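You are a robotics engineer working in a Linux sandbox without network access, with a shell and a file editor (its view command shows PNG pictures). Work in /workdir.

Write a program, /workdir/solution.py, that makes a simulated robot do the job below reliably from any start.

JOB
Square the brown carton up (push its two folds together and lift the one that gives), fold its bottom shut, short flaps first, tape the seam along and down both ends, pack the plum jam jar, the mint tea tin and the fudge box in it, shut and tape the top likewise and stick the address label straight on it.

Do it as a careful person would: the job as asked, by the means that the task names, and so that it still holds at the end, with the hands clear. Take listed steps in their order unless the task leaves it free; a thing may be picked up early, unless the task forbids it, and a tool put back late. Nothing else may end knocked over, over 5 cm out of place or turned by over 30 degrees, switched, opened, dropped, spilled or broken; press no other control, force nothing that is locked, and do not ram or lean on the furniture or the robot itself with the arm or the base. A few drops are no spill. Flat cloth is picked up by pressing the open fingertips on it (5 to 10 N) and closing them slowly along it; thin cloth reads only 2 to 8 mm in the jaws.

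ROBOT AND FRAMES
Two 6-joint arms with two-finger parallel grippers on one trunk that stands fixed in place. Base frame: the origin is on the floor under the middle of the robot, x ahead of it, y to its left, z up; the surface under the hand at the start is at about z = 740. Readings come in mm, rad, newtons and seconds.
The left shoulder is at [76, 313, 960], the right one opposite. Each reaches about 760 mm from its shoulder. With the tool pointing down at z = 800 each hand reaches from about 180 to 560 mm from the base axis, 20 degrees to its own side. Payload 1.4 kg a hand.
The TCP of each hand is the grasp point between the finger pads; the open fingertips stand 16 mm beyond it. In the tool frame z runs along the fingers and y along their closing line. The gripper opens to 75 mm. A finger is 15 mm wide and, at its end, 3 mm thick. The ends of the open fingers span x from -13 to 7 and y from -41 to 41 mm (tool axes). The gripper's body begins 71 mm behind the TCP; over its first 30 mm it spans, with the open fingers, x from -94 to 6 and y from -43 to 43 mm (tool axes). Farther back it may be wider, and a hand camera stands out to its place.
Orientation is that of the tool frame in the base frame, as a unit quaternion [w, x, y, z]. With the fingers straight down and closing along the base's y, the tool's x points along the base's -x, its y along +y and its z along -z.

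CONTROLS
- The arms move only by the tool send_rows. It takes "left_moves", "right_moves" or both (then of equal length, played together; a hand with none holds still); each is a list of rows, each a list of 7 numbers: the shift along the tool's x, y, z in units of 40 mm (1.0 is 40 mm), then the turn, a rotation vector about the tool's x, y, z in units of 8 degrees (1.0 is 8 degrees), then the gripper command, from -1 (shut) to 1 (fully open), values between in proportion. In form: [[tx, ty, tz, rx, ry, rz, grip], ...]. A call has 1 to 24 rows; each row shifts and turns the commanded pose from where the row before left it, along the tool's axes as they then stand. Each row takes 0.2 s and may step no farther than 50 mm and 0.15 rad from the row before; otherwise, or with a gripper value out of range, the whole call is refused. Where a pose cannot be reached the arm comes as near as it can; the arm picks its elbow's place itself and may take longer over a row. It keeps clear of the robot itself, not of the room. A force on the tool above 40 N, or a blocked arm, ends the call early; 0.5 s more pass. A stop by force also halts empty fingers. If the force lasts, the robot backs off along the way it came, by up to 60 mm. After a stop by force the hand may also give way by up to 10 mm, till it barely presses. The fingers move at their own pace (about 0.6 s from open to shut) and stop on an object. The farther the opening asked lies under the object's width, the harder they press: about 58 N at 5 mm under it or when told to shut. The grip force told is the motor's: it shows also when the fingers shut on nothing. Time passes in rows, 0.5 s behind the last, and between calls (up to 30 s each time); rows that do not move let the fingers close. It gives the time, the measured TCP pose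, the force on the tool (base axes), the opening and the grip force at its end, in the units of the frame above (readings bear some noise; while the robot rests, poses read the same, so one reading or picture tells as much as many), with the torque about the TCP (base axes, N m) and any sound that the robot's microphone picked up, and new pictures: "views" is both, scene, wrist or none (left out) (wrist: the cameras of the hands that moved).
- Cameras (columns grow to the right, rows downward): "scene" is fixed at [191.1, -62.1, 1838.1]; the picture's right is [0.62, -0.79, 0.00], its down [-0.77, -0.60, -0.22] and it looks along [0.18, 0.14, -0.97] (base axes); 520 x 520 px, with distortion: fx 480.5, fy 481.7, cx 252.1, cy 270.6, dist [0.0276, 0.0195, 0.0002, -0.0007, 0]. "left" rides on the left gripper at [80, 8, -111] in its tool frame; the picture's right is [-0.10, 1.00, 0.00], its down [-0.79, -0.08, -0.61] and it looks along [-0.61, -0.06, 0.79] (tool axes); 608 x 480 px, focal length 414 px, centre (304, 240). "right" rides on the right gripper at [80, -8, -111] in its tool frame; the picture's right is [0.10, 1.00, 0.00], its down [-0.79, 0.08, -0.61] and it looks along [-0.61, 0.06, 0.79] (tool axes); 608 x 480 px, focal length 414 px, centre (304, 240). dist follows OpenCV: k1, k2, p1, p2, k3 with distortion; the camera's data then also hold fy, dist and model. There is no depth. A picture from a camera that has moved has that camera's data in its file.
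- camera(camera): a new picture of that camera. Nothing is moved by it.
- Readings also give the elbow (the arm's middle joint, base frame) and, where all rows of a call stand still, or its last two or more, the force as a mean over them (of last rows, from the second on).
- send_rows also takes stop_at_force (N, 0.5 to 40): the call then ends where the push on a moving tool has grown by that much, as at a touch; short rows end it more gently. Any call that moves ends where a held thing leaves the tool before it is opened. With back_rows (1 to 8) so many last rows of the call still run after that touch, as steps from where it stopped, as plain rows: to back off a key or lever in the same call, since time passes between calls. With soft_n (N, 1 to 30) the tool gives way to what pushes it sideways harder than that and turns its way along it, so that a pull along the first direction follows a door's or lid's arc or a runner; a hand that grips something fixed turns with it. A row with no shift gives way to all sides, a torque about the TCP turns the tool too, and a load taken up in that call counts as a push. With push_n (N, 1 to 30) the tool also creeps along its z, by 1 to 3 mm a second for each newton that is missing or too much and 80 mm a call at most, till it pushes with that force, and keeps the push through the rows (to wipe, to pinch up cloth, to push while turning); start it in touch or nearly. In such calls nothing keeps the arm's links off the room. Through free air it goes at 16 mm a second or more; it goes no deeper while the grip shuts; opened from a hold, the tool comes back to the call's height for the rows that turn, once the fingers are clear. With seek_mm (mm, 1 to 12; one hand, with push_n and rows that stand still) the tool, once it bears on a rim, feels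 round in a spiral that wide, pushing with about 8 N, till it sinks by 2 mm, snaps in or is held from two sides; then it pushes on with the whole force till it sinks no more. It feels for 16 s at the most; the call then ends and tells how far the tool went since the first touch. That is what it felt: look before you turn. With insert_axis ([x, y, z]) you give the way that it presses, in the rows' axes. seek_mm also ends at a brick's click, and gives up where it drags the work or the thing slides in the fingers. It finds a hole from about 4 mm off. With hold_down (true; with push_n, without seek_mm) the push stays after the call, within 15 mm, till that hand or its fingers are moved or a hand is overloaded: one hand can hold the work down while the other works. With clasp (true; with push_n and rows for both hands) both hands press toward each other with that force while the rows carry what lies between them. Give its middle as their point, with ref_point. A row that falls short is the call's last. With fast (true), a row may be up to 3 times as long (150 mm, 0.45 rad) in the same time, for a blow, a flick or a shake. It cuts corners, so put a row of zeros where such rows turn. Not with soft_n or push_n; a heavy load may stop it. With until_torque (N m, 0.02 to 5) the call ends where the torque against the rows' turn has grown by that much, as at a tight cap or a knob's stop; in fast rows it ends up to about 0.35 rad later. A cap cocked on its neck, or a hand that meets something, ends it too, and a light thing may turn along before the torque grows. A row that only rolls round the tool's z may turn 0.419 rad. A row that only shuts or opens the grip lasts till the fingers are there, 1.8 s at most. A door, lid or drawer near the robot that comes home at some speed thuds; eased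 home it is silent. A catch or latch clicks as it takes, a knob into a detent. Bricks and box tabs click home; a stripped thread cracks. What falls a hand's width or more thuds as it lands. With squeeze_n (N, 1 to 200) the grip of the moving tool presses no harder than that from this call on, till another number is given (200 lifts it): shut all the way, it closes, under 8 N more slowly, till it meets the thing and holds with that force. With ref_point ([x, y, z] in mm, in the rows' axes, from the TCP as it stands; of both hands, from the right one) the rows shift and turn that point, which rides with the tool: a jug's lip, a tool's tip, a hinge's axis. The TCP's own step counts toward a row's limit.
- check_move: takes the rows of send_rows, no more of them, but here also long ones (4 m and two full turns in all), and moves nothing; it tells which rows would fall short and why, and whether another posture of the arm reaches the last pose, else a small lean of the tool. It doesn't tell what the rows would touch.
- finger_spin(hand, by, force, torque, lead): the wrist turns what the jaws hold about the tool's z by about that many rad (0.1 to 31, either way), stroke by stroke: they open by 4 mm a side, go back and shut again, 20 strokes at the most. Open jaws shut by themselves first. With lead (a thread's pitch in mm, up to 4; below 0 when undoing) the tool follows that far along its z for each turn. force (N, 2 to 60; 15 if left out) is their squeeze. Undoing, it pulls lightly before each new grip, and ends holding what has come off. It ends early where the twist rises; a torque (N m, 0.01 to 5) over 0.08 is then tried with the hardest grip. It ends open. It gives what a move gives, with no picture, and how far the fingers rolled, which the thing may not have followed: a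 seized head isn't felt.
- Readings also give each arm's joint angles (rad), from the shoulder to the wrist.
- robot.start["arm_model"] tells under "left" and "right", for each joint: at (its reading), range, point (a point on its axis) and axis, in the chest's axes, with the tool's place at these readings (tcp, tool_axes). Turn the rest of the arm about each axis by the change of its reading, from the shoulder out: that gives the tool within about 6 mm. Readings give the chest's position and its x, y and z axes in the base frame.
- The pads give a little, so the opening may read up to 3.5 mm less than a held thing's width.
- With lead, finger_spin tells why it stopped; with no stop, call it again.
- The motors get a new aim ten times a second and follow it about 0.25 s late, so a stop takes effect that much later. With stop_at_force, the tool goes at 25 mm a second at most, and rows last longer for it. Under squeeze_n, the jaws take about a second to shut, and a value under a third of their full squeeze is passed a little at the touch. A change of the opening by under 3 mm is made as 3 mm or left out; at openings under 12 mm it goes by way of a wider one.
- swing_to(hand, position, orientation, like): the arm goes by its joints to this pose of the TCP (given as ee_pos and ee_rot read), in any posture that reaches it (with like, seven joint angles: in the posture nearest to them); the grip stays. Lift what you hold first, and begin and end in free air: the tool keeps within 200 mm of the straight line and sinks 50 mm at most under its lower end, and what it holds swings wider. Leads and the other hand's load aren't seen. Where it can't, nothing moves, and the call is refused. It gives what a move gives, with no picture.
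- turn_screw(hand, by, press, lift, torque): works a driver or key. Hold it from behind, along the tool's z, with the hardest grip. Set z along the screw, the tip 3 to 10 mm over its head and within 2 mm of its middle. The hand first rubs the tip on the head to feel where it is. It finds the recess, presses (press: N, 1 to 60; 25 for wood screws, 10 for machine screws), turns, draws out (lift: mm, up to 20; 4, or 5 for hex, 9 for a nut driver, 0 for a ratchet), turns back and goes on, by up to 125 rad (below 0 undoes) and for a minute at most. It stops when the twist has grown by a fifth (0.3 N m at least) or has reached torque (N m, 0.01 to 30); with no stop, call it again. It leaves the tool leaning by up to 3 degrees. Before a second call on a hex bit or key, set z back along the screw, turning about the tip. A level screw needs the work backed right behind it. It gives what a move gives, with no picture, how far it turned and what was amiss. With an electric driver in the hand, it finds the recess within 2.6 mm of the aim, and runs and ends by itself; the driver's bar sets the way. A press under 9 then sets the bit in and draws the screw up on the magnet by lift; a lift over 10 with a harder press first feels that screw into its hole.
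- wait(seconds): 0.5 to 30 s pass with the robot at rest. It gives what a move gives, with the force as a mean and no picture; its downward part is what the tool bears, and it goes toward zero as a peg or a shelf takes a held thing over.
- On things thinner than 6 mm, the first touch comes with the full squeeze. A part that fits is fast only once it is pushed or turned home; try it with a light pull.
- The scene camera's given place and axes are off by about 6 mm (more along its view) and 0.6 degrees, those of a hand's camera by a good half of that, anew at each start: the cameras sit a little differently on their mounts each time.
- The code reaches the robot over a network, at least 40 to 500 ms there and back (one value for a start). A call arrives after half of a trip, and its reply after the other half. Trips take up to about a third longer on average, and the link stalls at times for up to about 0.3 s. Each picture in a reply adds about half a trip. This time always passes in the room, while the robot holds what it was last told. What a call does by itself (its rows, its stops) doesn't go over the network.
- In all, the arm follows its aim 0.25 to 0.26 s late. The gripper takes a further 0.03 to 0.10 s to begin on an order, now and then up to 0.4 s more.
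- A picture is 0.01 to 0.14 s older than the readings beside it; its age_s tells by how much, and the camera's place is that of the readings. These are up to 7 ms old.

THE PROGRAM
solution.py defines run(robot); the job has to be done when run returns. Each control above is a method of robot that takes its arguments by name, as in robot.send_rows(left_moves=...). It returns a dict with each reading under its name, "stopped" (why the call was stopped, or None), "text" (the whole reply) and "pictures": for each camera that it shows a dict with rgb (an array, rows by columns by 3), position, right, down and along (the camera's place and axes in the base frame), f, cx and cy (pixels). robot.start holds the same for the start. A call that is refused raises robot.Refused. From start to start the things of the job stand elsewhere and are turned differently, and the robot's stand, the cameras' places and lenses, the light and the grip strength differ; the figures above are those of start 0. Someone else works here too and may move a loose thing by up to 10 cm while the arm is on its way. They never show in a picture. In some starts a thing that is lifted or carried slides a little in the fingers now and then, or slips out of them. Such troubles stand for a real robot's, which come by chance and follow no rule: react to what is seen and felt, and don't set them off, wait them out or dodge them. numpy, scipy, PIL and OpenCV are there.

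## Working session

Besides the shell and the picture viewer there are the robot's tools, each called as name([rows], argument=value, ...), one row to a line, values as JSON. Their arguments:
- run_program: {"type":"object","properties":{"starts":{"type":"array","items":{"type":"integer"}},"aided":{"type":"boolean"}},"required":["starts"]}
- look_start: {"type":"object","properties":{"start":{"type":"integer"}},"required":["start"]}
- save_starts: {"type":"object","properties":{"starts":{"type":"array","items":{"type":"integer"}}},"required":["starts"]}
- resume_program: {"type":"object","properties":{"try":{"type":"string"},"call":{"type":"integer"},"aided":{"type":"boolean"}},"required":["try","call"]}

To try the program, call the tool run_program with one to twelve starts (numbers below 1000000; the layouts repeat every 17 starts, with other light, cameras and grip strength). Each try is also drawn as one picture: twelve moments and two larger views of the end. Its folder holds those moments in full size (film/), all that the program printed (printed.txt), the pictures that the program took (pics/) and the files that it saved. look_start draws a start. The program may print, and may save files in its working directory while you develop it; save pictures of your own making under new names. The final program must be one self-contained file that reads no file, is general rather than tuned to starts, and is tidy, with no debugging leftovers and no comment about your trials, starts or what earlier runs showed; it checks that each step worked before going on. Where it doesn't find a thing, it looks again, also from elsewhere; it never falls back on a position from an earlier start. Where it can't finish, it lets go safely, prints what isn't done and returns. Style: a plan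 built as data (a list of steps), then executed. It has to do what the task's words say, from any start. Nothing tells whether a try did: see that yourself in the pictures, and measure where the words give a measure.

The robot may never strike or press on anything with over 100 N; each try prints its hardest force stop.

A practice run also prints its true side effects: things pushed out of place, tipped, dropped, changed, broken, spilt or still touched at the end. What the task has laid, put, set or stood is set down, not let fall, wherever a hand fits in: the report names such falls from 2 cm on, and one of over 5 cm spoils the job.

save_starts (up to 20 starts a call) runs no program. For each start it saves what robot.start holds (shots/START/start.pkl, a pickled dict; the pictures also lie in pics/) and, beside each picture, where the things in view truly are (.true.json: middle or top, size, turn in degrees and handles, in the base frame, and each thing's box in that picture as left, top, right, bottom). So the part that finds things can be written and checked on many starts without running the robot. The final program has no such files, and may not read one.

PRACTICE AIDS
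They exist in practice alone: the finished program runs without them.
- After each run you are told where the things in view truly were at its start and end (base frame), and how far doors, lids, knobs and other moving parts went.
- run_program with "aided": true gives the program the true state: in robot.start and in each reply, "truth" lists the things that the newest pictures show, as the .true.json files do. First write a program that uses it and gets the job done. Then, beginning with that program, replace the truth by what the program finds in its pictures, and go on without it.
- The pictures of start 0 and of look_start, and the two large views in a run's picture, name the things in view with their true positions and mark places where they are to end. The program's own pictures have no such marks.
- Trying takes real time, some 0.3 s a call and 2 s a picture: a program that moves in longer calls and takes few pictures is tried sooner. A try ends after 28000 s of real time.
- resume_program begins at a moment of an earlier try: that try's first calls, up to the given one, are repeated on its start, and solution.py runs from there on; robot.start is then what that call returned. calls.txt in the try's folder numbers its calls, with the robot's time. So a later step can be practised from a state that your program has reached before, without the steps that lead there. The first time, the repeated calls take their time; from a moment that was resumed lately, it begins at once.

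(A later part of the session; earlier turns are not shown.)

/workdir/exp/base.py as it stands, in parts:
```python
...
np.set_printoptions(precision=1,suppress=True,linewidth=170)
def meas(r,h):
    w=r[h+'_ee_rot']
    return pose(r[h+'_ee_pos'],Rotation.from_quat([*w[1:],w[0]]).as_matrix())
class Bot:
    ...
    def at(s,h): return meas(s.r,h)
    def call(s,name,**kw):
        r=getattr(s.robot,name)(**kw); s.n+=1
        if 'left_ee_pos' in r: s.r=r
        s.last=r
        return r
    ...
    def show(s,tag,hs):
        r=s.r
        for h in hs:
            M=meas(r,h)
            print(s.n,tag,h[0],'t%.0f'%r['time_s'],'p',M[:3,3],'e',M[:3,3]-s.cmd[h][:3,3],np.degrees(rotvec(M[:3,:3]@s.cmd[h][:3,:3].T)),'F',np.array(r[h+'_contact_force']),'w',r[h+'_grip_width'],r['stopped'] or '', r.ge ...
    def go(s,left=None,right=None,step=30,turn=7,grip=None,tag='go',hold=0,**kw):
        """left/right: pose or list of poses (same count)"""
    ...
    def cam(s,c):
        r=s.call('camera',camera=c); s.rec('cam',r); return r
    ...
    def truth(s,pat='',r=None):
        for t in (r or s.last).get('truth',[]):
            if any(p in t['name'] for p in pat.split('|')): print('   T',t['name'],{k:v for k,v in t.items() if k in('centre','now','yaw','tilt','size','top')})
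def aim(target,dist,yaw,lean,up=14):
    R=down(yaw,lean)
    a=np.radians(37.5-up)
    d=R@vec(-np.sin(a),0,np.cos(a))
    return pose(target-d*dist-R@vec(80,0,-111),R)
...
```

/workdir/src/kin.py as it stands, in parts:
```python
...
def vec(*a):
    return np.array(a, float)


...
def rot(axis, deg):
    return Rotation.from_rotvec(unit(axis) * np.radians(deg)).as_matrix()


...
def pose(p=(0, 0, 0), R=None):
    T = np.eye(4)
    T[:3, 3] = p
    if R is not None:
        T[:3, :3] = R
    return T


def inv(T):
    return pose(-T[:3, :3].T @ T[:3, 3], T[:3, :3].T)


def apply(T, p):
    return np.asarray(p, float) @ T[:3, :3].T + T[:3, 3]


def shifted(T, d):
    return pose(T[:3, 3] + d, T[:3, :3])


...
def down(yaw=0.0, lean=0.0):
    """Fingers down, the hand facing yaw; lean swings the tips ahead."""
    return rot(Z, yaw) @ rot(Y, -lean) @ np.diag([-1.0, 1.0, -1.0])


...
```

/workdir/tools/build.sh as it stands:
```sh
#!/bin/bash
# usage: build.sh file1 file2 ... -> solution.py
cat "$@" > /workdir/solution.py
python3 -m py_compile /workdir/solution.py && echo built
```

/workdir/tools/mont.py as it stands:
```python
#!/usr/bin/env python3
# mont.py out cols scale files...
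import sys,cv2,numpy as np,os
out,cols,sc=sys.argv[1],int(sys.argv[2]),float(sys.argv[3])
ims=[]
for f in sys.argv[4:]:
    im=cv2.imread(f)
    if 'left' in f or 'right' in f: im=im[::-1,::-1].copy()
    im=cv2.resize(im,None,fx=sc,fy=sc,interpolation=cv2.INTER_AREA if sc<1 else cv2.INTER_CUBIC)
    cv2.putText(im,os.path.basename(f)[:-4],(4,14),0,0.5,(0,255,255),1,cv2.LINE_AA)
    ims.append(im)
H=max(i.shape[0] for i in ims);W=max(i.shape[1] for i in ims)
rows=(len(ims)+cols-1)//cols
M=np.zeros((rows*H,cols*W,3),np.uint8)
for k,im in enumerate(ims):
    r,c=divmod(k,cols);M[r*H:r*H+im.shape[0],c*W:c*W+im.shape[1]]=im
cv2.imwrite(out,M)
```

View /workdir/pics/m.png

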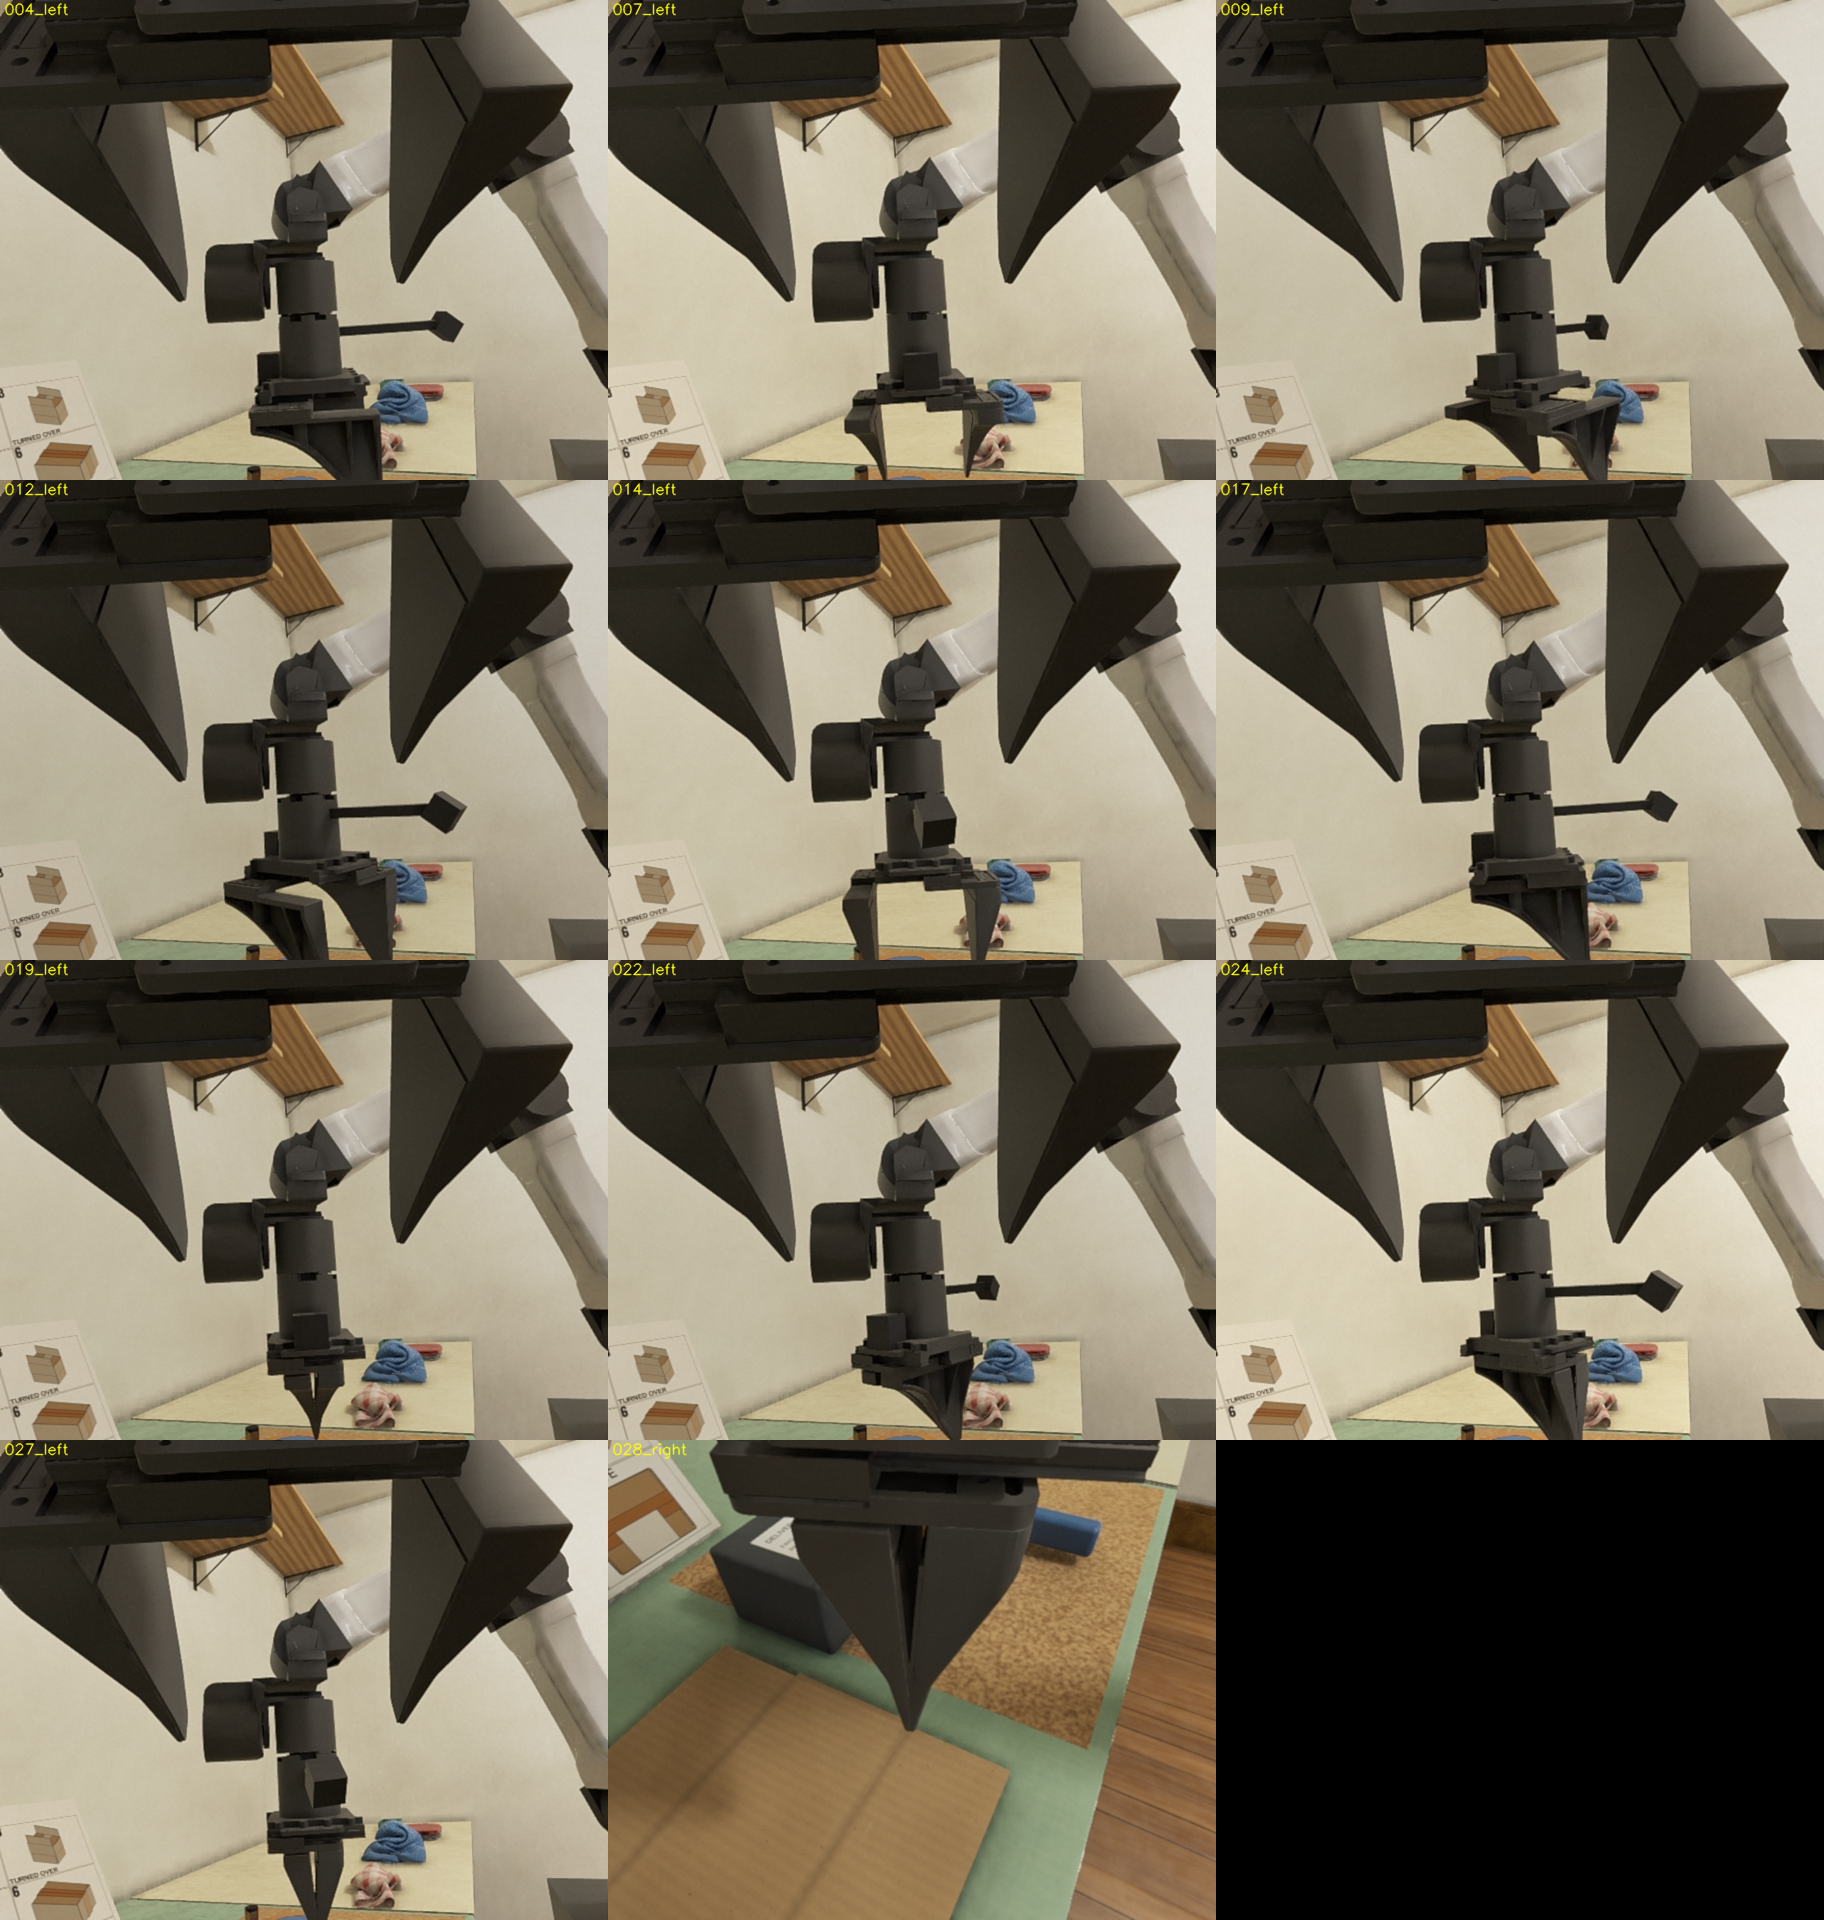

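```bash
cd /workdir; cat > exp/e4.py <<'EOF'
def tipT(p,R): return pose(vec(*p)-R@vec(-2,0,16),R)
def main(B):
    RL=rot(X,-42)@down(0,0); RR=rot(X,30)@down(0,0)
    print(RL[:,2],RR[:,2])
    x=455; yA=212; yB=-163
    B.go(left=tipT((x,yA+15,800),RL),right=tipT((x,yB-12,830),RR),grip=-1)
    B.go(left=tipT((x,yA+15,765),RL),right=tipT((x,yB-12,765),RR),views='both')
    B.go(left=tipT((x,yA+15,725),RL),step=4,stop_at_force=5)
    B.go(right=tipT((x,yB-12,725),RR),step=4,stop_at_force=5,views='both')
    L=B.at('left');R=B.at('right')
    zl=apply(L,vec(-2,0,16))[2];zr=apply(R,vec(-2,0,16))[2]
    print('touch',zl,zr)
    B.go(left=tipT((x,yA+15,zl+2),RL),right=tipT((x,yB-12,zr+2),RR))
    B.go(left=tipT((x,yA-5,zl+2),RL),right=tipT((x,yB+8,zr+2),RR),step=4,views='both',hold=2)
    B.truth('wall')
    for phi in (10,25,45,70,90,105):
        a=np.radians(phi)
        B.go(right=tipT((x,yB+8+150*(1-np.cos(a)),zr+2+150*np.sin(a)*(1-0.1*phi/90)),RR),step=8,views='scene',hold=2)
        B.show('',['left']);B.truth('wall')
    P=B.cmd['right']
    for d in (20,40,70,100):
        B.go(right=shifted(P,vec(0,-d,0)),step=8,views='scene',hold=2);B.truth('wall')
    B.call('wait',seconds=10);B.cam('scene');B.truth('carton')
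EOF
tools/build.sh src/kin.py exp/base.py exp/e4.py
```

```text
built
```

run_program(starts=[5], aided=true)

```text
start 5: the program ran to its end; ended at 42 s after 18 calls; force stops 0; side effects: pk carton is still touched; picture: runs/006_start5/film.png
truly, at the start (base frame, mm): brown carton middle [455.0, 100.0, 742.0], turned -90.0 degrees; plum jam jar middle [629.0, 470.0, 778.0], turned -42.0 degrees; brown carton inside top [410.0, 100.0, 818.0], turned -90.0 degrees; mint tea tin middle [707.0, 399.0, 779.0], turned -42.0 degrees; fudge box middle [613.0, 370.0, 764.0], turned -40.0 degrees; address label middle [524.0, -255.0, 815.0], turned -90.0 degrees; brown carton back bottom flap middle [366.0, -50.0, 751.0], turned to 0.0 degrees (shut 90.0, open 0.0); brown carton front bottom flap middle [366.0, 100.0, 742.0], turned to 0.0 degrees (shut 90.0, open 0.0); brown carton back wall middle [455.0, -50.0, 751.0], turned to 178.0 degrees (shut 90.0, open 0.0); brown carton left bottom flap middle [370.0, 135.0, 748.0], turned to 0.0 degrees (shut 90.0, open 0.0); brown carton left wall middle [455.0, 135.0, 748.0], turned to 2.0 degrees (shut 90.0, open 0.0); brown carton left top flap middle [540.0, 135.0, 748.0], turned to 0.0 degrees (shut 90.0, open 0.0); brown carton back top flap middle [544.0, -50.0, 751.0], turned to 0.0 degrees (shut 90.0, open 0.0); brown carton front top flap middle [544.0, 100.0, 742.0], turned to 0.0 degrees (shut 90.0, open 0.0); gift tray middle [643.0, 403.0, 746.0], turned -42.0 degrees; label feeder middle [550.0, -255.0, 777.0], turned -90.0 degrees
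truly, at the end (base frame, mm): brown carton middle [455.0, 99.0, 742.0], turned -90.0 degrees; plum jam jar middle [629.0, 470.0, 778.0], turned -42.0 degrees; brown carton inside top [410.0, 99.0, 818.0], turned -90.0 degrees; mint tea tin middle [707.0, 399.0, 779.0], turned -42.0 degrees; fudge box middle [613.0, 370.0, 764.0], turned -40.0 degrees; address label middle [524.0, -255.0, 815.0], turned -90.0 degrees; brown carton left wall middle [455.0, 135.0, 748.0], turned to 2.0 degrees (shut 90.0, open 0.0); brown carton left bottom flap middle [370.0, 134.0, 748.0], turned to 0.0 degrees (shut 90.0, open 0.0); brown carton left top flap middle [540.0, 135.0, 748.0], turned to 0.0 degrees (shut 90.0, open 0.0); brown carton front bottom flap middle [366.0, 99.0, 742.0], turned to 0.0 degrees (shut 90.0, open 0.0); brown carton front top flap middle [544.0, 100.0, 742.0], turned to 0.0 degrees (shut 90.0, open 0.0); brown carton back wall middle [455.0, -50.0, 751.0], turned to 178.0 degrees (shut 90.0, open 0.0); brown carton back bottom flap middle [366.0, -51.0, 751.0], turned to 0.0 degrees (shut 90.0, open 0.0); brown carton back top flap middle [544.0, -50.0, 751.0], turned to 0.0 degrees (shut 90.0, open 0.0); label feeder middle [550.0, -255.0, 777.0], turned -90.0 degrees; gift tray middle [643.0, 403.0, 746.0], turned -42.0 degrees
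truly, parts that move: brown carton back bottom flap turns from 90 (shut) to 0 (open) degrees: 0 at the start, 0 to 0 on the way, 0 at the end; brown carton front bottom flap turns from 90 (shut) to 0 (open) degrees: 0 at the start, 0 to 0 on the way, 0 at the end; brown carton back wall turns from 90 (shut) to 0 (open) degrees: 178 at the start, 178 to 178 on the way, 178 at the end; brown carton left bottom flap turns from 90 (shut) to 0 (open) degrees: 0 at the start, 0 to 0 on the way, 0 at the end; brown carton left wall turns from 90 (shut) to 0 (open) degrees: 2 at the start, 2 to 2 on the way, 2 at the end; brown carton left top flap turns from 90 (shut) to 0 (open) degrees: 0 at the start, 0 to 0 on the way, 0 at the end; brown carton back top flap turns from 90 (shut) to 0 (open) degrees: 0 at the start, 0 to 0 on the way, 0 at the end; brown carton front top flap turns from 90 (shut) to 0 (open) degrees: 0 at the start, 0 to 0 on the way, 0 at the end
4 0. ] w 0.0  
   T brown carton left wall {'centre': [455.0, 135.0, 748.0], 'now': 2.0}
   T brown carton back wall {'centre': [455.0, -50.0, 751.0], 'now': 178.0}
   T brown carton right wall {'centre': [455.0, -85.0, 744.0], 'now': 2.0}
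13 go r t26 p [451.9   5.  918.5] e [-1.1 -0.8 -8.5] [-0.8  1.  -0.2] F [5.8 3.9 0.1] w 0.0  
   T brown carton left wall {'centre': [455.0, 135.0, 748.0], 'now': 2.0}
   T brown carton back wall {'centre': [455.0, -50.0, 751.0], 'now': 178.0}
   T brown carton right wall {'centre': [455.0, -85.0, 744.0], 'now': 2.0}
14 go r t28 p [452.7 -14.2 918.8] e [-0.3 -0.  -8.2] [-0.9  0.7 -0.3] F [6.1 1.5 1. ] w 0.0  
   T brown carton left wall {'centre': [455.0, 135.0, 748.0], 'now': 2.0}
   T brown carton back wall {'centre': [455.0, -50.0, 751.0], 'now': 178.0}
   T brown carton right wall {'centre': [455.0, -85.0, 744.0], 'now': 2.0}
15 go r t30 p [453.7 -44.2 920.2] e [ 0.7 -0.  -6.8] [-0.7  0.6 -0.3] F [5.2 2.6 0.7] w 0.0  
   T brown carton left wall {'centre': [455.0, 135.0, 748.0], 'now': 2.0}
   T brown carton back wall {'centre': [455.0, -50.0, 751.0], 'now': 178.0}
   T brown carton right wall {'centre': [455.0, -85.0, 744.0], 'now': 2.0}
16 go r t32 p [455.5 -73.5 920. ] e [ 2.5  0.7 -7. ] [-0.6  0.2 -0.2] F [5.9 1.8 0.3] w 0.0  
   T brown carton left wall {'centre': [455.0, 135.0, 748.0], 'now': 2.0}
   T brown carton back wall {'centre': [455.0, -50.0, 751.0], 'now': 178.0}
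   T brown carton right wall {'centre': [455.0, -85.0, 744.0], 'now': 2.0}
   T brown carton {'centre': [455.0, 99.0, 742.0], 'size': [220.0, 101.0, 4.0], 'yaw': -90.0, 'tilt': 0}
   T brown carton inside {'top': [410.0, 99.0, 818.0], 'size': [208.0, 138.0], 'yaw': -90.0}
   T brown carton left wall {'centre': [455.0, 135.0, 748.0], 'now': 2.0}
   T brown carton left bottom flap {'centre': [370.0, 134.0, 748.0], 'now': 0.0}
   T brown carton left top flap {'centre': [540.0, 135.0, 748.0], 'now': 0.0}
   T brown carton front bottom flap {'centre': [366.0, 99.0, 742.0], 'now': 0.0}
   T brown carton front top flap {'centre': [544.0, 100.0, 742.0], 'now': 0.0}
   T brown carton back wall {'centre': [455.0, -50.0, 751.0], 'now': 178.0}
   T brown carton right wall {'centre': [455.0, -86.0, 744.0], 'now': 2.0}
   T brown carton back bottom flap {'centre': [366.0, -51.0, 751.0], 'now': 0.0}
   T brown carton back top flap {'centre': [544.0, -50.0, 751.0], 'now': 0.0}
   T brown carton right bottom flap {'centre': [370.0, -86.0, 744.0], 'now': -0.0}
```

```bash
cd /workdir; grep -v "^   T" runs/006_start5/printed.txt | head -24; tools/mont.py pics/m.png 3 1 $(ls runs/006_start5/pics/*.png | tail -n +7 | head -6)
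```

```text
[ 0.  -0.7 -0.7] [ 0.   0.5 -0.9]
1 go l t3 p [449.  236.7 814.4] e [-4.  -1.   2.5] [ 0.4  0.4 -0. ] F [-2.7 -1.4  1.2] w 0.0  
1 go r t3 p [ 447.6 -182.6  845.5] e [-5.4  0.4  1.6] [-0.9  0.1 -0.3] F [-5.2  0.1  0.4] w 0.0  
2 go l t4 p [454.8 237.4 781.4] e [ 1.8 -0.3  4.5] [ 0.5 -0.5 -0. ] F [ 0.4 -0.2  1.2] w 0.0  
2 go r t4 p [ 456.1 -181.8  796.2] e [ 3.1  1.2 17.3] [-0.1 -0.7 -0.3] F [-1.  -0.8  5.5] w 0.0  
3 go l t6 p [453.5 236.9 757.4] e [ 0.5 -0.8 20.5] [ 0.2  0.1 -0.1] F [-0.4 -0.7  0.1] w 0.0 stopped in row 9 (left hand): the force on the tool changed by as much as was asked; the commanded pose now lies on the row's line, as far along as the tool got 
4 go r t8 p [ 455.7 -180.7  797. ] e [ 2.7  2.3 58.1] [ 0.1 -0.7 -0.3] F [ 1.  -0.6 -0.1] w 0.0 stopped in row 4 (right hand): the force on the tool changed by as much as was asked; the commanded pose now lies on the row's line, as far along as the tool got 
touch 745.4768788376157 783.1890116566047
5 go l t9 p [453.4 237.3 757.6] e [ 0.4 -0.4 -1.8] [ 0.2  0.1 -0. ] F [ 1.5  0.2 -0.6] w 0.0  
5 go r t9 p [ 453.7 -181.8  797.6] e [ 0.7  1.2 -1.4] [ 0.1 -0.2 -0.3] F [ 0.3  0.8 -1.3] w 0.0  
6 go l t11 p [454.5 223.3 757.6] e [ 1.5  5.6 -1.8] [0.5 0.1 0.3] F [ 4.1  1.8 -0.3] w 0.0  
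6 go r t11 p [ 451.7 -165.2  797.9] e [-1.3 -2.2 -1.1] [ 0.2  0.3 -0.1] F [ 0.8 -1.  -0.4] w 0.0  
7 go r t13 p [ 449.6 -162.4  816.2] e [-3.4 -1.7 -8.6] [ 0.1  0.9 -0.1] F [-1.  -0.7 -2.1] w 0.0  
7  l t13 p [454.3 222.2 757.6] e [ 1.3  4.5 -1.8] [0.5 0.  0.1] F [ 3.5  2.2 -0.3] w 0.0  
8 go r t15 p [ 449.5 -151.3  852.1] e [-3.5 -2.4 -8.6] [ 0.2  0.9 -0.1] F [-0.5 -0.4 -2.2] w 0.0  
8  l t15 p [454.2 222.1 757.6] e [ 1.2  4.4 -1.8] [0.5 0.  0.1] F [3.  2.8 0.1] w 0.0  
9 go r t17 p [ 451.6 -121.3  890.4] e [-1.4 -2.2 -9.4] [ 0.   1.  -0.1] F [-0.6  0.2 -2.5] w 0.0  
9  l t17 p [454.1 221.9 757.6] e [ 1.1  4.2 -1.8] [0.5 0.  0.1] F [2.8 2.9 0. ] w 0.0  
10 go r t20 p [453.4 -66.  930.8] e [ 0.4 -1.7  1.8] [ 0.4 -0.6 -0.1] F [-5.8 -1.2 -1.3] w 0.0  
10  l t20 p [454.1 221.7 757.6] e [ 1.1  4.  -1.8] [ 0.5  0.1 -0. ] F [ 3.8  1.9 -0.3] w 0.0  
11 go r t22 p [453.5 -14.9 936.3] e [ 0.5 -1.9  2.3] [ 0.5 -0.4 -0.1] F [-7.1 -2.5 -1.4] w 0.0  
11  l t22 p [454.1 221.6 757.7] e [ 1.1  3.9 -1.7] [ 0.5  0.1 -0. ] F [ 3.3  0.9 -1.4] w 0.0  
12 go r t24 p [453.1  23.  930.1] e [ 0.1 -2.8  3.1] [ 0.4 -0.4 -0.1] F [-5.9 -3.1 -1.3] w 0.0  
12  l t24 p [454.  221.4 757.7] e [ 1.   3.7 -1.7] [ 0.5  0.1 -0. ] F [3.9 1.4 0. ] w 0.0  
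```

View /workdir/pics/m.png

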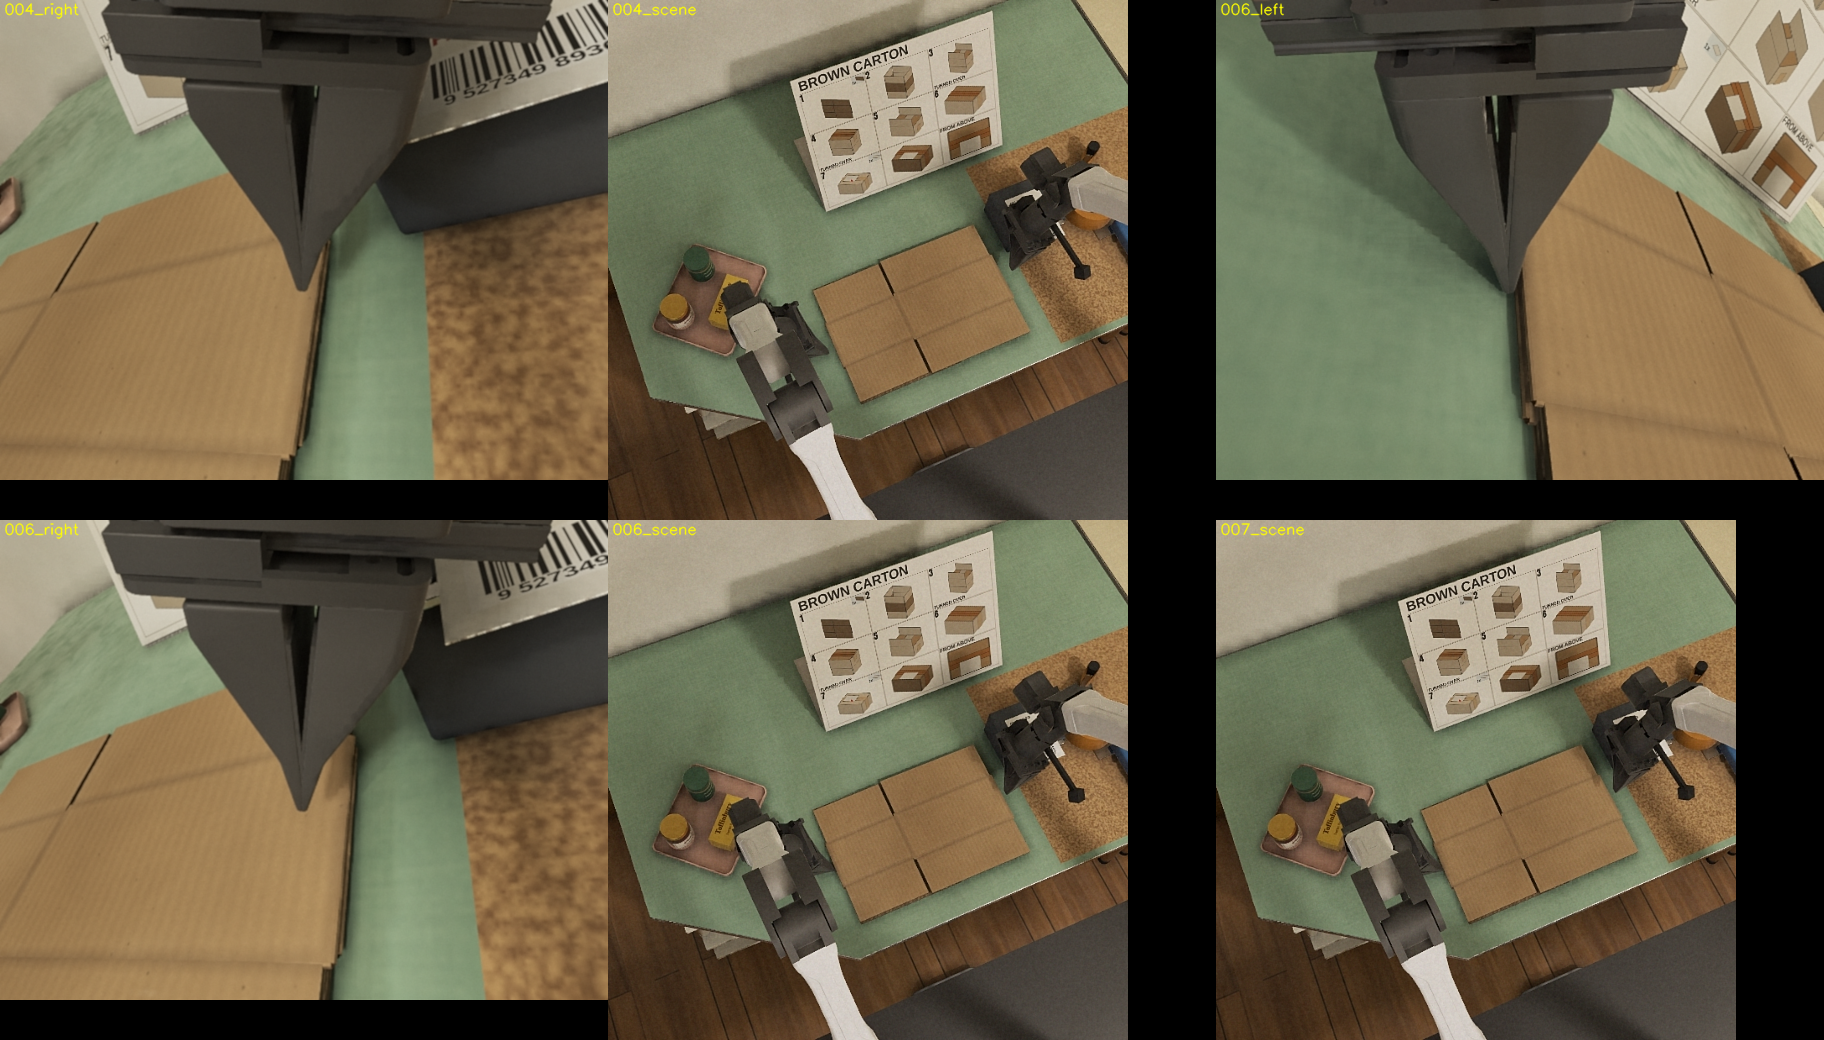

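```bash
cd /workdir; cat > src/cam.py <<'EOF'

# ---------------------------------------------------------------- cameras


class View:
    """One picture with the camera that took it."""

    def __init__(self, pic):
        self.rgb = np.asarray(pic["rgb"])
        self.K = np.array([[pic["f"], 0, pic["cx"]], [0, pic.get("fy", pic["f"]), pic["cy"]], [0, 0, 1.0]])
        self.dist = np.array(pic.get("dist", np.zeros(5)), float)
        u, _, vt = np.linalg.svd(np.column_stack([pic["right"], pic["down"], pic["along"]]))
        self.T = pose(pic["position"], u @ vt)

    def project(self, pts):
        c = apply(inv(self.T), pts)
        z = np.maximum(c[..., 2], 1.0)
        x, y = c[..., 0] / z, c[..., 1] / z
        k1, k2, p1, p2, k3 = self.dist
        r2 = np.minimum(x * x + y * y, 1.5)
        g = 1 + r2 * (k1 + r2 * (k2 + r2 * k3))
        xd = x * g + 2 * p1 * x * y + p2 * (r2 + 2 * x * x)
        yd = y * g + p1 * (r2 + 2 * y * y) + 2 * p2 * x * y
        return np.stack([self.K[0, 0] * xd + self.K[0, 2] - 0.5, self.K[1, 1] * yd + self.K[1, 2] - 0.5], -1)

    def rays(self, px):
        px = np.asarray(px, float)
        n = cv2.undistortPoints((px + 0.5).reshape(-1, 1, 2), self.K, self.dist).reshape(px.shape)
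        return np.concatenate([n, np.ones(px.shape[:-1] + (1,))], -1) @ self.T[:3, :3].T

    def on_level(self, px, z):
        d = self.rays(px)
        return self.T[:3, 3] + d * ((z - self.T[2, 3]) / d[..., 2])[..., None]

    def sample(self, pts, img=None, border=0):
        px = self.project(pts).astype(np.float32)
        return cv2.remap(self.rgb if img is None else img, px[..., 0], px[..., 1], cv2.INTER_LINEAR,
                         borderValue=border)
EOF
cat > tools/ortho.py <<'EOF'
import sys,pickle
exec(open('src/kin.py').read());exec(open('src/cam.py').read())
ims=[]
S=4
xs=np.arange(1000,-300,-S);ys=np.arange(750,-950,-S)
G=np.stack([*np.meshgrid(xs,ys,indexing='ij'),np.full((len(xs),len(ys)),740.)],-1)
px=lambda x,y:(int((750-y)/S),int((1000-x)/S))
for s in range(17):
    d=pickle.load(open(f'shots/{s}/start.pkl','rb'))
    im=View(d['pictures']['scene']).sample(G)[...,::-1].copy()
    for y in (300,-300):
        cv2.circle(im,px(60,y),4,(0,0,255),-1);cv2.circle(im,px(60,y),int(520/S),(0,0,255),1)
    for x in range(0,1000,200):
        for y in range(-800,800,200): cv2.circle(im,px(x,y),1,(255,255,255),-1)
    cv2.putText(im,str(s),(10,30),0,1,(0,255,255),2)
    ims.append(im)
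ims+=[0*ims[0]]*3
cv2.imwrite('pics/m.png',np.vstack([np.hstack(ims[i*4:i*4+4]) for i in range(5)]))
EOF
python3 tools/ortho.py
```

```text
(no output)
```

View /workdir/pics/m.png

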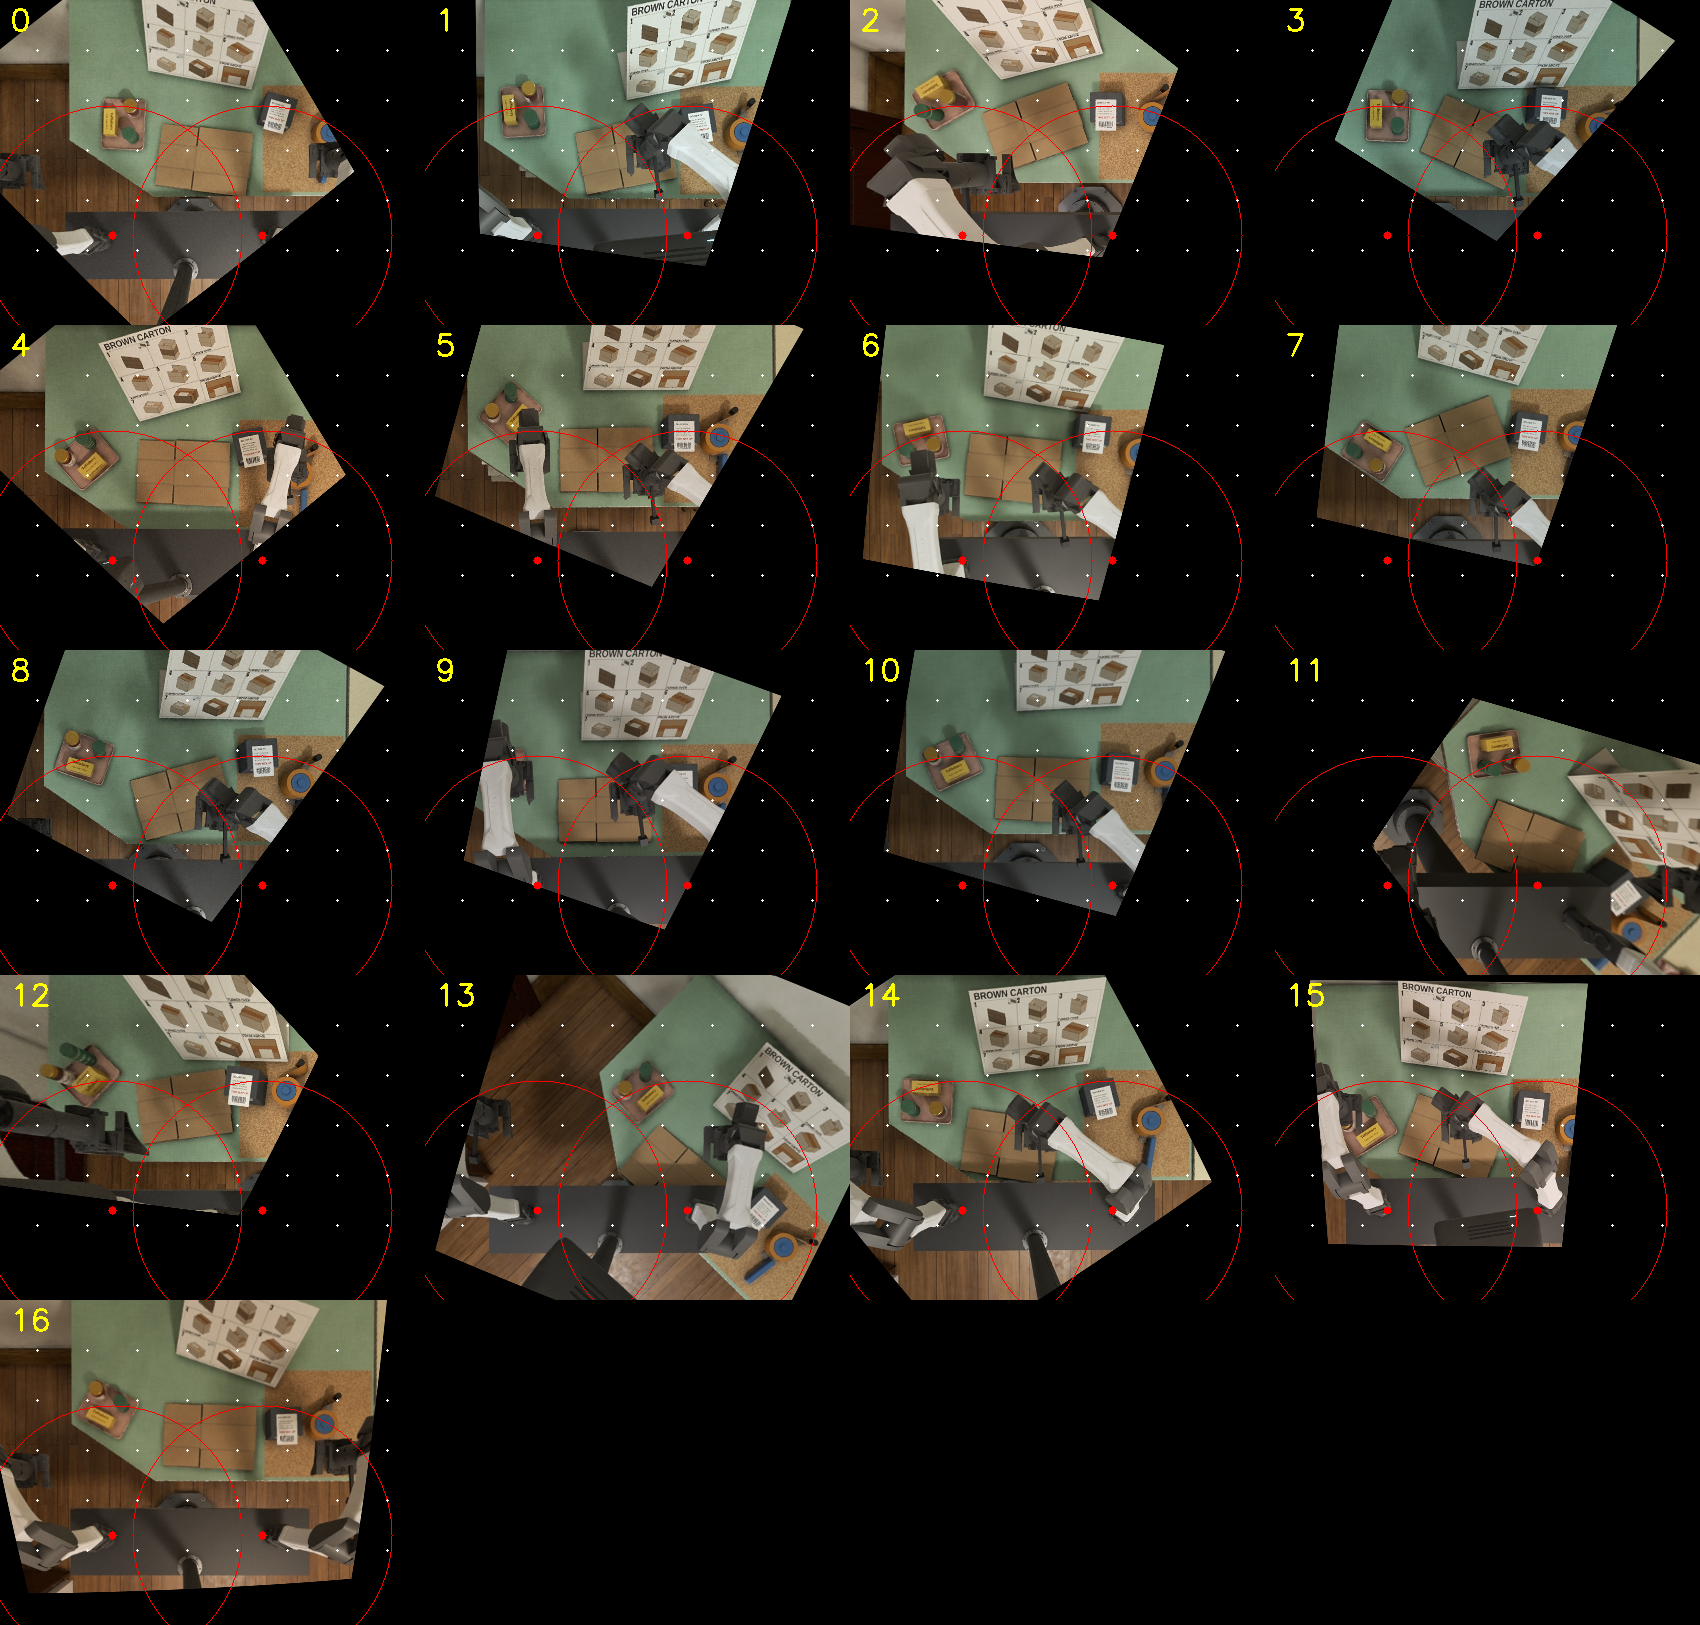

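```bash
cd /workdir; python3 - <<'EOF'
s=open('exp/base.py').read()
s=s.replace("def meas(r,h):","""_log=open('out.txt','w')
def print(*a): _log.write(' '.join(str(x) for x in a)+'\\n'); _log.flush()
def meas(r,h):""",1)
s=s.replace("r['stopped'] or '', r.get('sound','')","(r['stopped'] or '')[:70], r.get('sound','')")
s=s.replace("""def aim(""","""    def angles(s,r=None):
        o=[]
        for t in (r or s.last).get('truth',[]):
            n=t['name']
            if n=='brown carton': o.append('C%s y%s t%s'%(t['centre'],t['yaw'],t['tilt']))
            elif n.startswith('brown carton') and 'now' in t: o.append(''.join(w[0] for w in n.split()[2:])+'=%d'%t['now'])
        print('     A',' '.join(sorted(o)))
def tipT(p,R): return pose(vec(*p)-R@vec(-2,0,16),R)
def aim(""",1)
open('exp/base.py','w').write(s)
EOF
cat > exp/e4.py <<'EOF'
def main(B):
    F=pose((376,6.5,0),rot(Z,-7.3))   # front wall centre; y along the wall
    RL=rot(X,-42)@down(0,0); RR=rot(X,30)@down(0,0)
    yA=112; yB=-263
    L=lambda y,z:F@tipT((0,y,z),RL)
    R=lambda y,z:F@tipT((0,y,z),RR)
    B.go(left=L(yA+15,800),right=R(yB-12,830),grip=-1)
    B.go(left=L(yA+15,765),right=R(yB-12,765))
    B.go(left=L(yA+15,725),step=4,stop_at_force=5)
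    B.go(right=R(yB-12,725),step=4,stop_at_force=5)
    zl=apply(B.at('left'),vec(-2,0,16))[2];zr=apply(B.at('right'),vec(-2,0,16))[2]
    print('touch',zl,zr)
    B.go(left=L(yA+15,zl+2),right=R(yB-12,zr+2))
    B.go(left=L(yA-8,zl+2),right=R(yB+12,zr+2),step=4,views='both',hold=2)
    B.angles()
    for phi in (10,25,45,70,90,105):
        a=np.radians(phi)
        B.go(right=R(yB+12+150*(1-np.cos(a)),zr+2+150*np.sin(a)*(1-0.1*phi/90)),step=8,views='scene',hold=2)
        B.show('',['left']);B.angles()
    P=B.cmd['right']
    for d in (20,40,70,100):
        B.go(right=shifted(P,vec(0,-d,0)),step=8,views='scene',hold=2);B.angles()
    B.call('wait',seconds=10);B.cam('scene');B.angles()
EOF
tools/build.sh src/kin.py exp/base.py exp/e4.py
```

```text
built
```

run_program(starts=[0], aided=true)

```text
start 0: the program ran to its end; ended at 42 s after 18 calls; force stops 0; side effects: none; picture: runs/007_start0/film.png
truly, at the start (base frame, mm): plum jam jar middle [562.0, 210.0, 778.0], turned 177.0 degrees; brown carton inside top [332.0, 12.0, 818.0], turned -97.0 degrees; mint tea tin middle [457.0, 216.0, 779.0], turned 177.0 degrees; fudge box middle [512.0, 298.0, 764.0], turned 179.0 degrees; address label middle [516.0, -343.0, 815.0], turned -106.0 degrees; blue tape gun middle [422.0, -552.0, 769.0], turned -15.0 degrees; label feeder middle [541.0, -350.0, 777.0], turned -106.0 degrees; brown carton right wall middle [352.0, -177.0, 744.0], turned to 2.0 degrees (shut 90.0, open 0.0); brown carton right bottom flap middle [268.0, -166.0, 744.0], turned to -0.0 degrees (shut 90.0, open 0.0); brown carton right top flap middle [437.0, -188.0, 744.0], turned to -0.0 degrees (shut 90.0, open 0.0); brown carton back wall middle [357.0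, -142.0, 751.0], turned to 178.0 degrees (shut 90.0, open 0.0); brown carton back bottom flap middle [269.0, -131.0, 751.0], turned to 0.0 degrees (shut 90.0, open 0.0); brown carton back top flap middle [445.0, -153.0, 751.0], turned to 0.0 degrees (shut 90.0, open 0.0); gift tray middle [509.0, 253.0, 746.0], turned 177.0 degrees
truly, at the end (base frame, mm): brown carton middle [377.0, 11.0, 742.0], turned -97.0 degrees; plum jam jar middle [562.0, 210.0, 778.0], turned 177.0 degrees; brown carton inside top [333.0, 17.0, 818.0], turned -97.0 degrees; mint tea tin middle [457.0, 216.0, 779.0], turned 178.0 degrees; fudge box middle [512.0, 298.0, 764.0], turned 179.0 degrees; address label middle [516.0, -343.0, 815.0], turned -106.0 degrees; brown carton left wall middle [381.0, 46.0, 748.0], turned to 2.0 degrees (shut 90.0, open 0.0); brown carton left bottom flap middle [297.0, 57.0, 748.0], turned to 0.0 degrees (shut 90.0, open 0.0); brown carton left top flap middle [465.0, 36.0, 748.0], turned to 0.0 degrees (shut 90.0, open 0.0); brown carton back wall middle [358.0, -137.0, 751.0], turned to 178.0 degrees (shut 90.0, open 0.0); brown carton front bottom flap middle [289.0, 22.0, 742.0], turned to 0.0 degrees (shut 90.0, open 0.0); brown carton front top flap middle [465.0, 0.0, 742.0], turned to 0.0 degrees (shut 90.0, open 0.0); brown carton back top flap middle [446.0, -148.0, 751.0], turned to 0.0 degrees (shut 90.0, open 0.0); brown carton back bottom flap middle [270.0, -126.0, 751.0], turned to 0.0 degrees (shut 90.0, open 0.0); gift tray middle [509.0, 253.0, 746.0], turned 177.0 degrees; label feeder middle [541.0, -350.0, 777.0], turned -106.0 degrees
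truly, parts that move: brown carton right wall turns from 90 (shut) to 0 (open) degrees: 2 at the start, 2 to 2 on the way, 2 at the end; brown carton right bottom flap turns from 90 (shut) to 0 (open) degrees: -0 at the start, -0 to -0 on the way, -0 at the end; brown carton right top flap turns from 90 (shut) to 0 (open) degrees: -0 at the start, -0 to -0 on the way, -0 at the end; brown carton back wall turns from 90 (shut) to 0 (open) degrees: 178 at the start, 178 to 178 on the way, 178 at the end; brown carton back bottom flap turns from 90 (shut) to 0 (open) degrees: 0 at the start, 0 to 0 on the way, 0 at the end; brown carton back top flap turns from 90 (shut) to 0 (open) degrees: 0 at the start, 0 to 0 on the way, 0 at the end; brown carton left wall turns from 90 (shut) to 0 (open) degrees: 2 at the start, 2 to 2 on the way, 2 at the end; brown carton left bottom flap turns from 90 (shut) to 0 (open) degrees: 0 at the start, 0 to 0 on the way, 0 at the end
```

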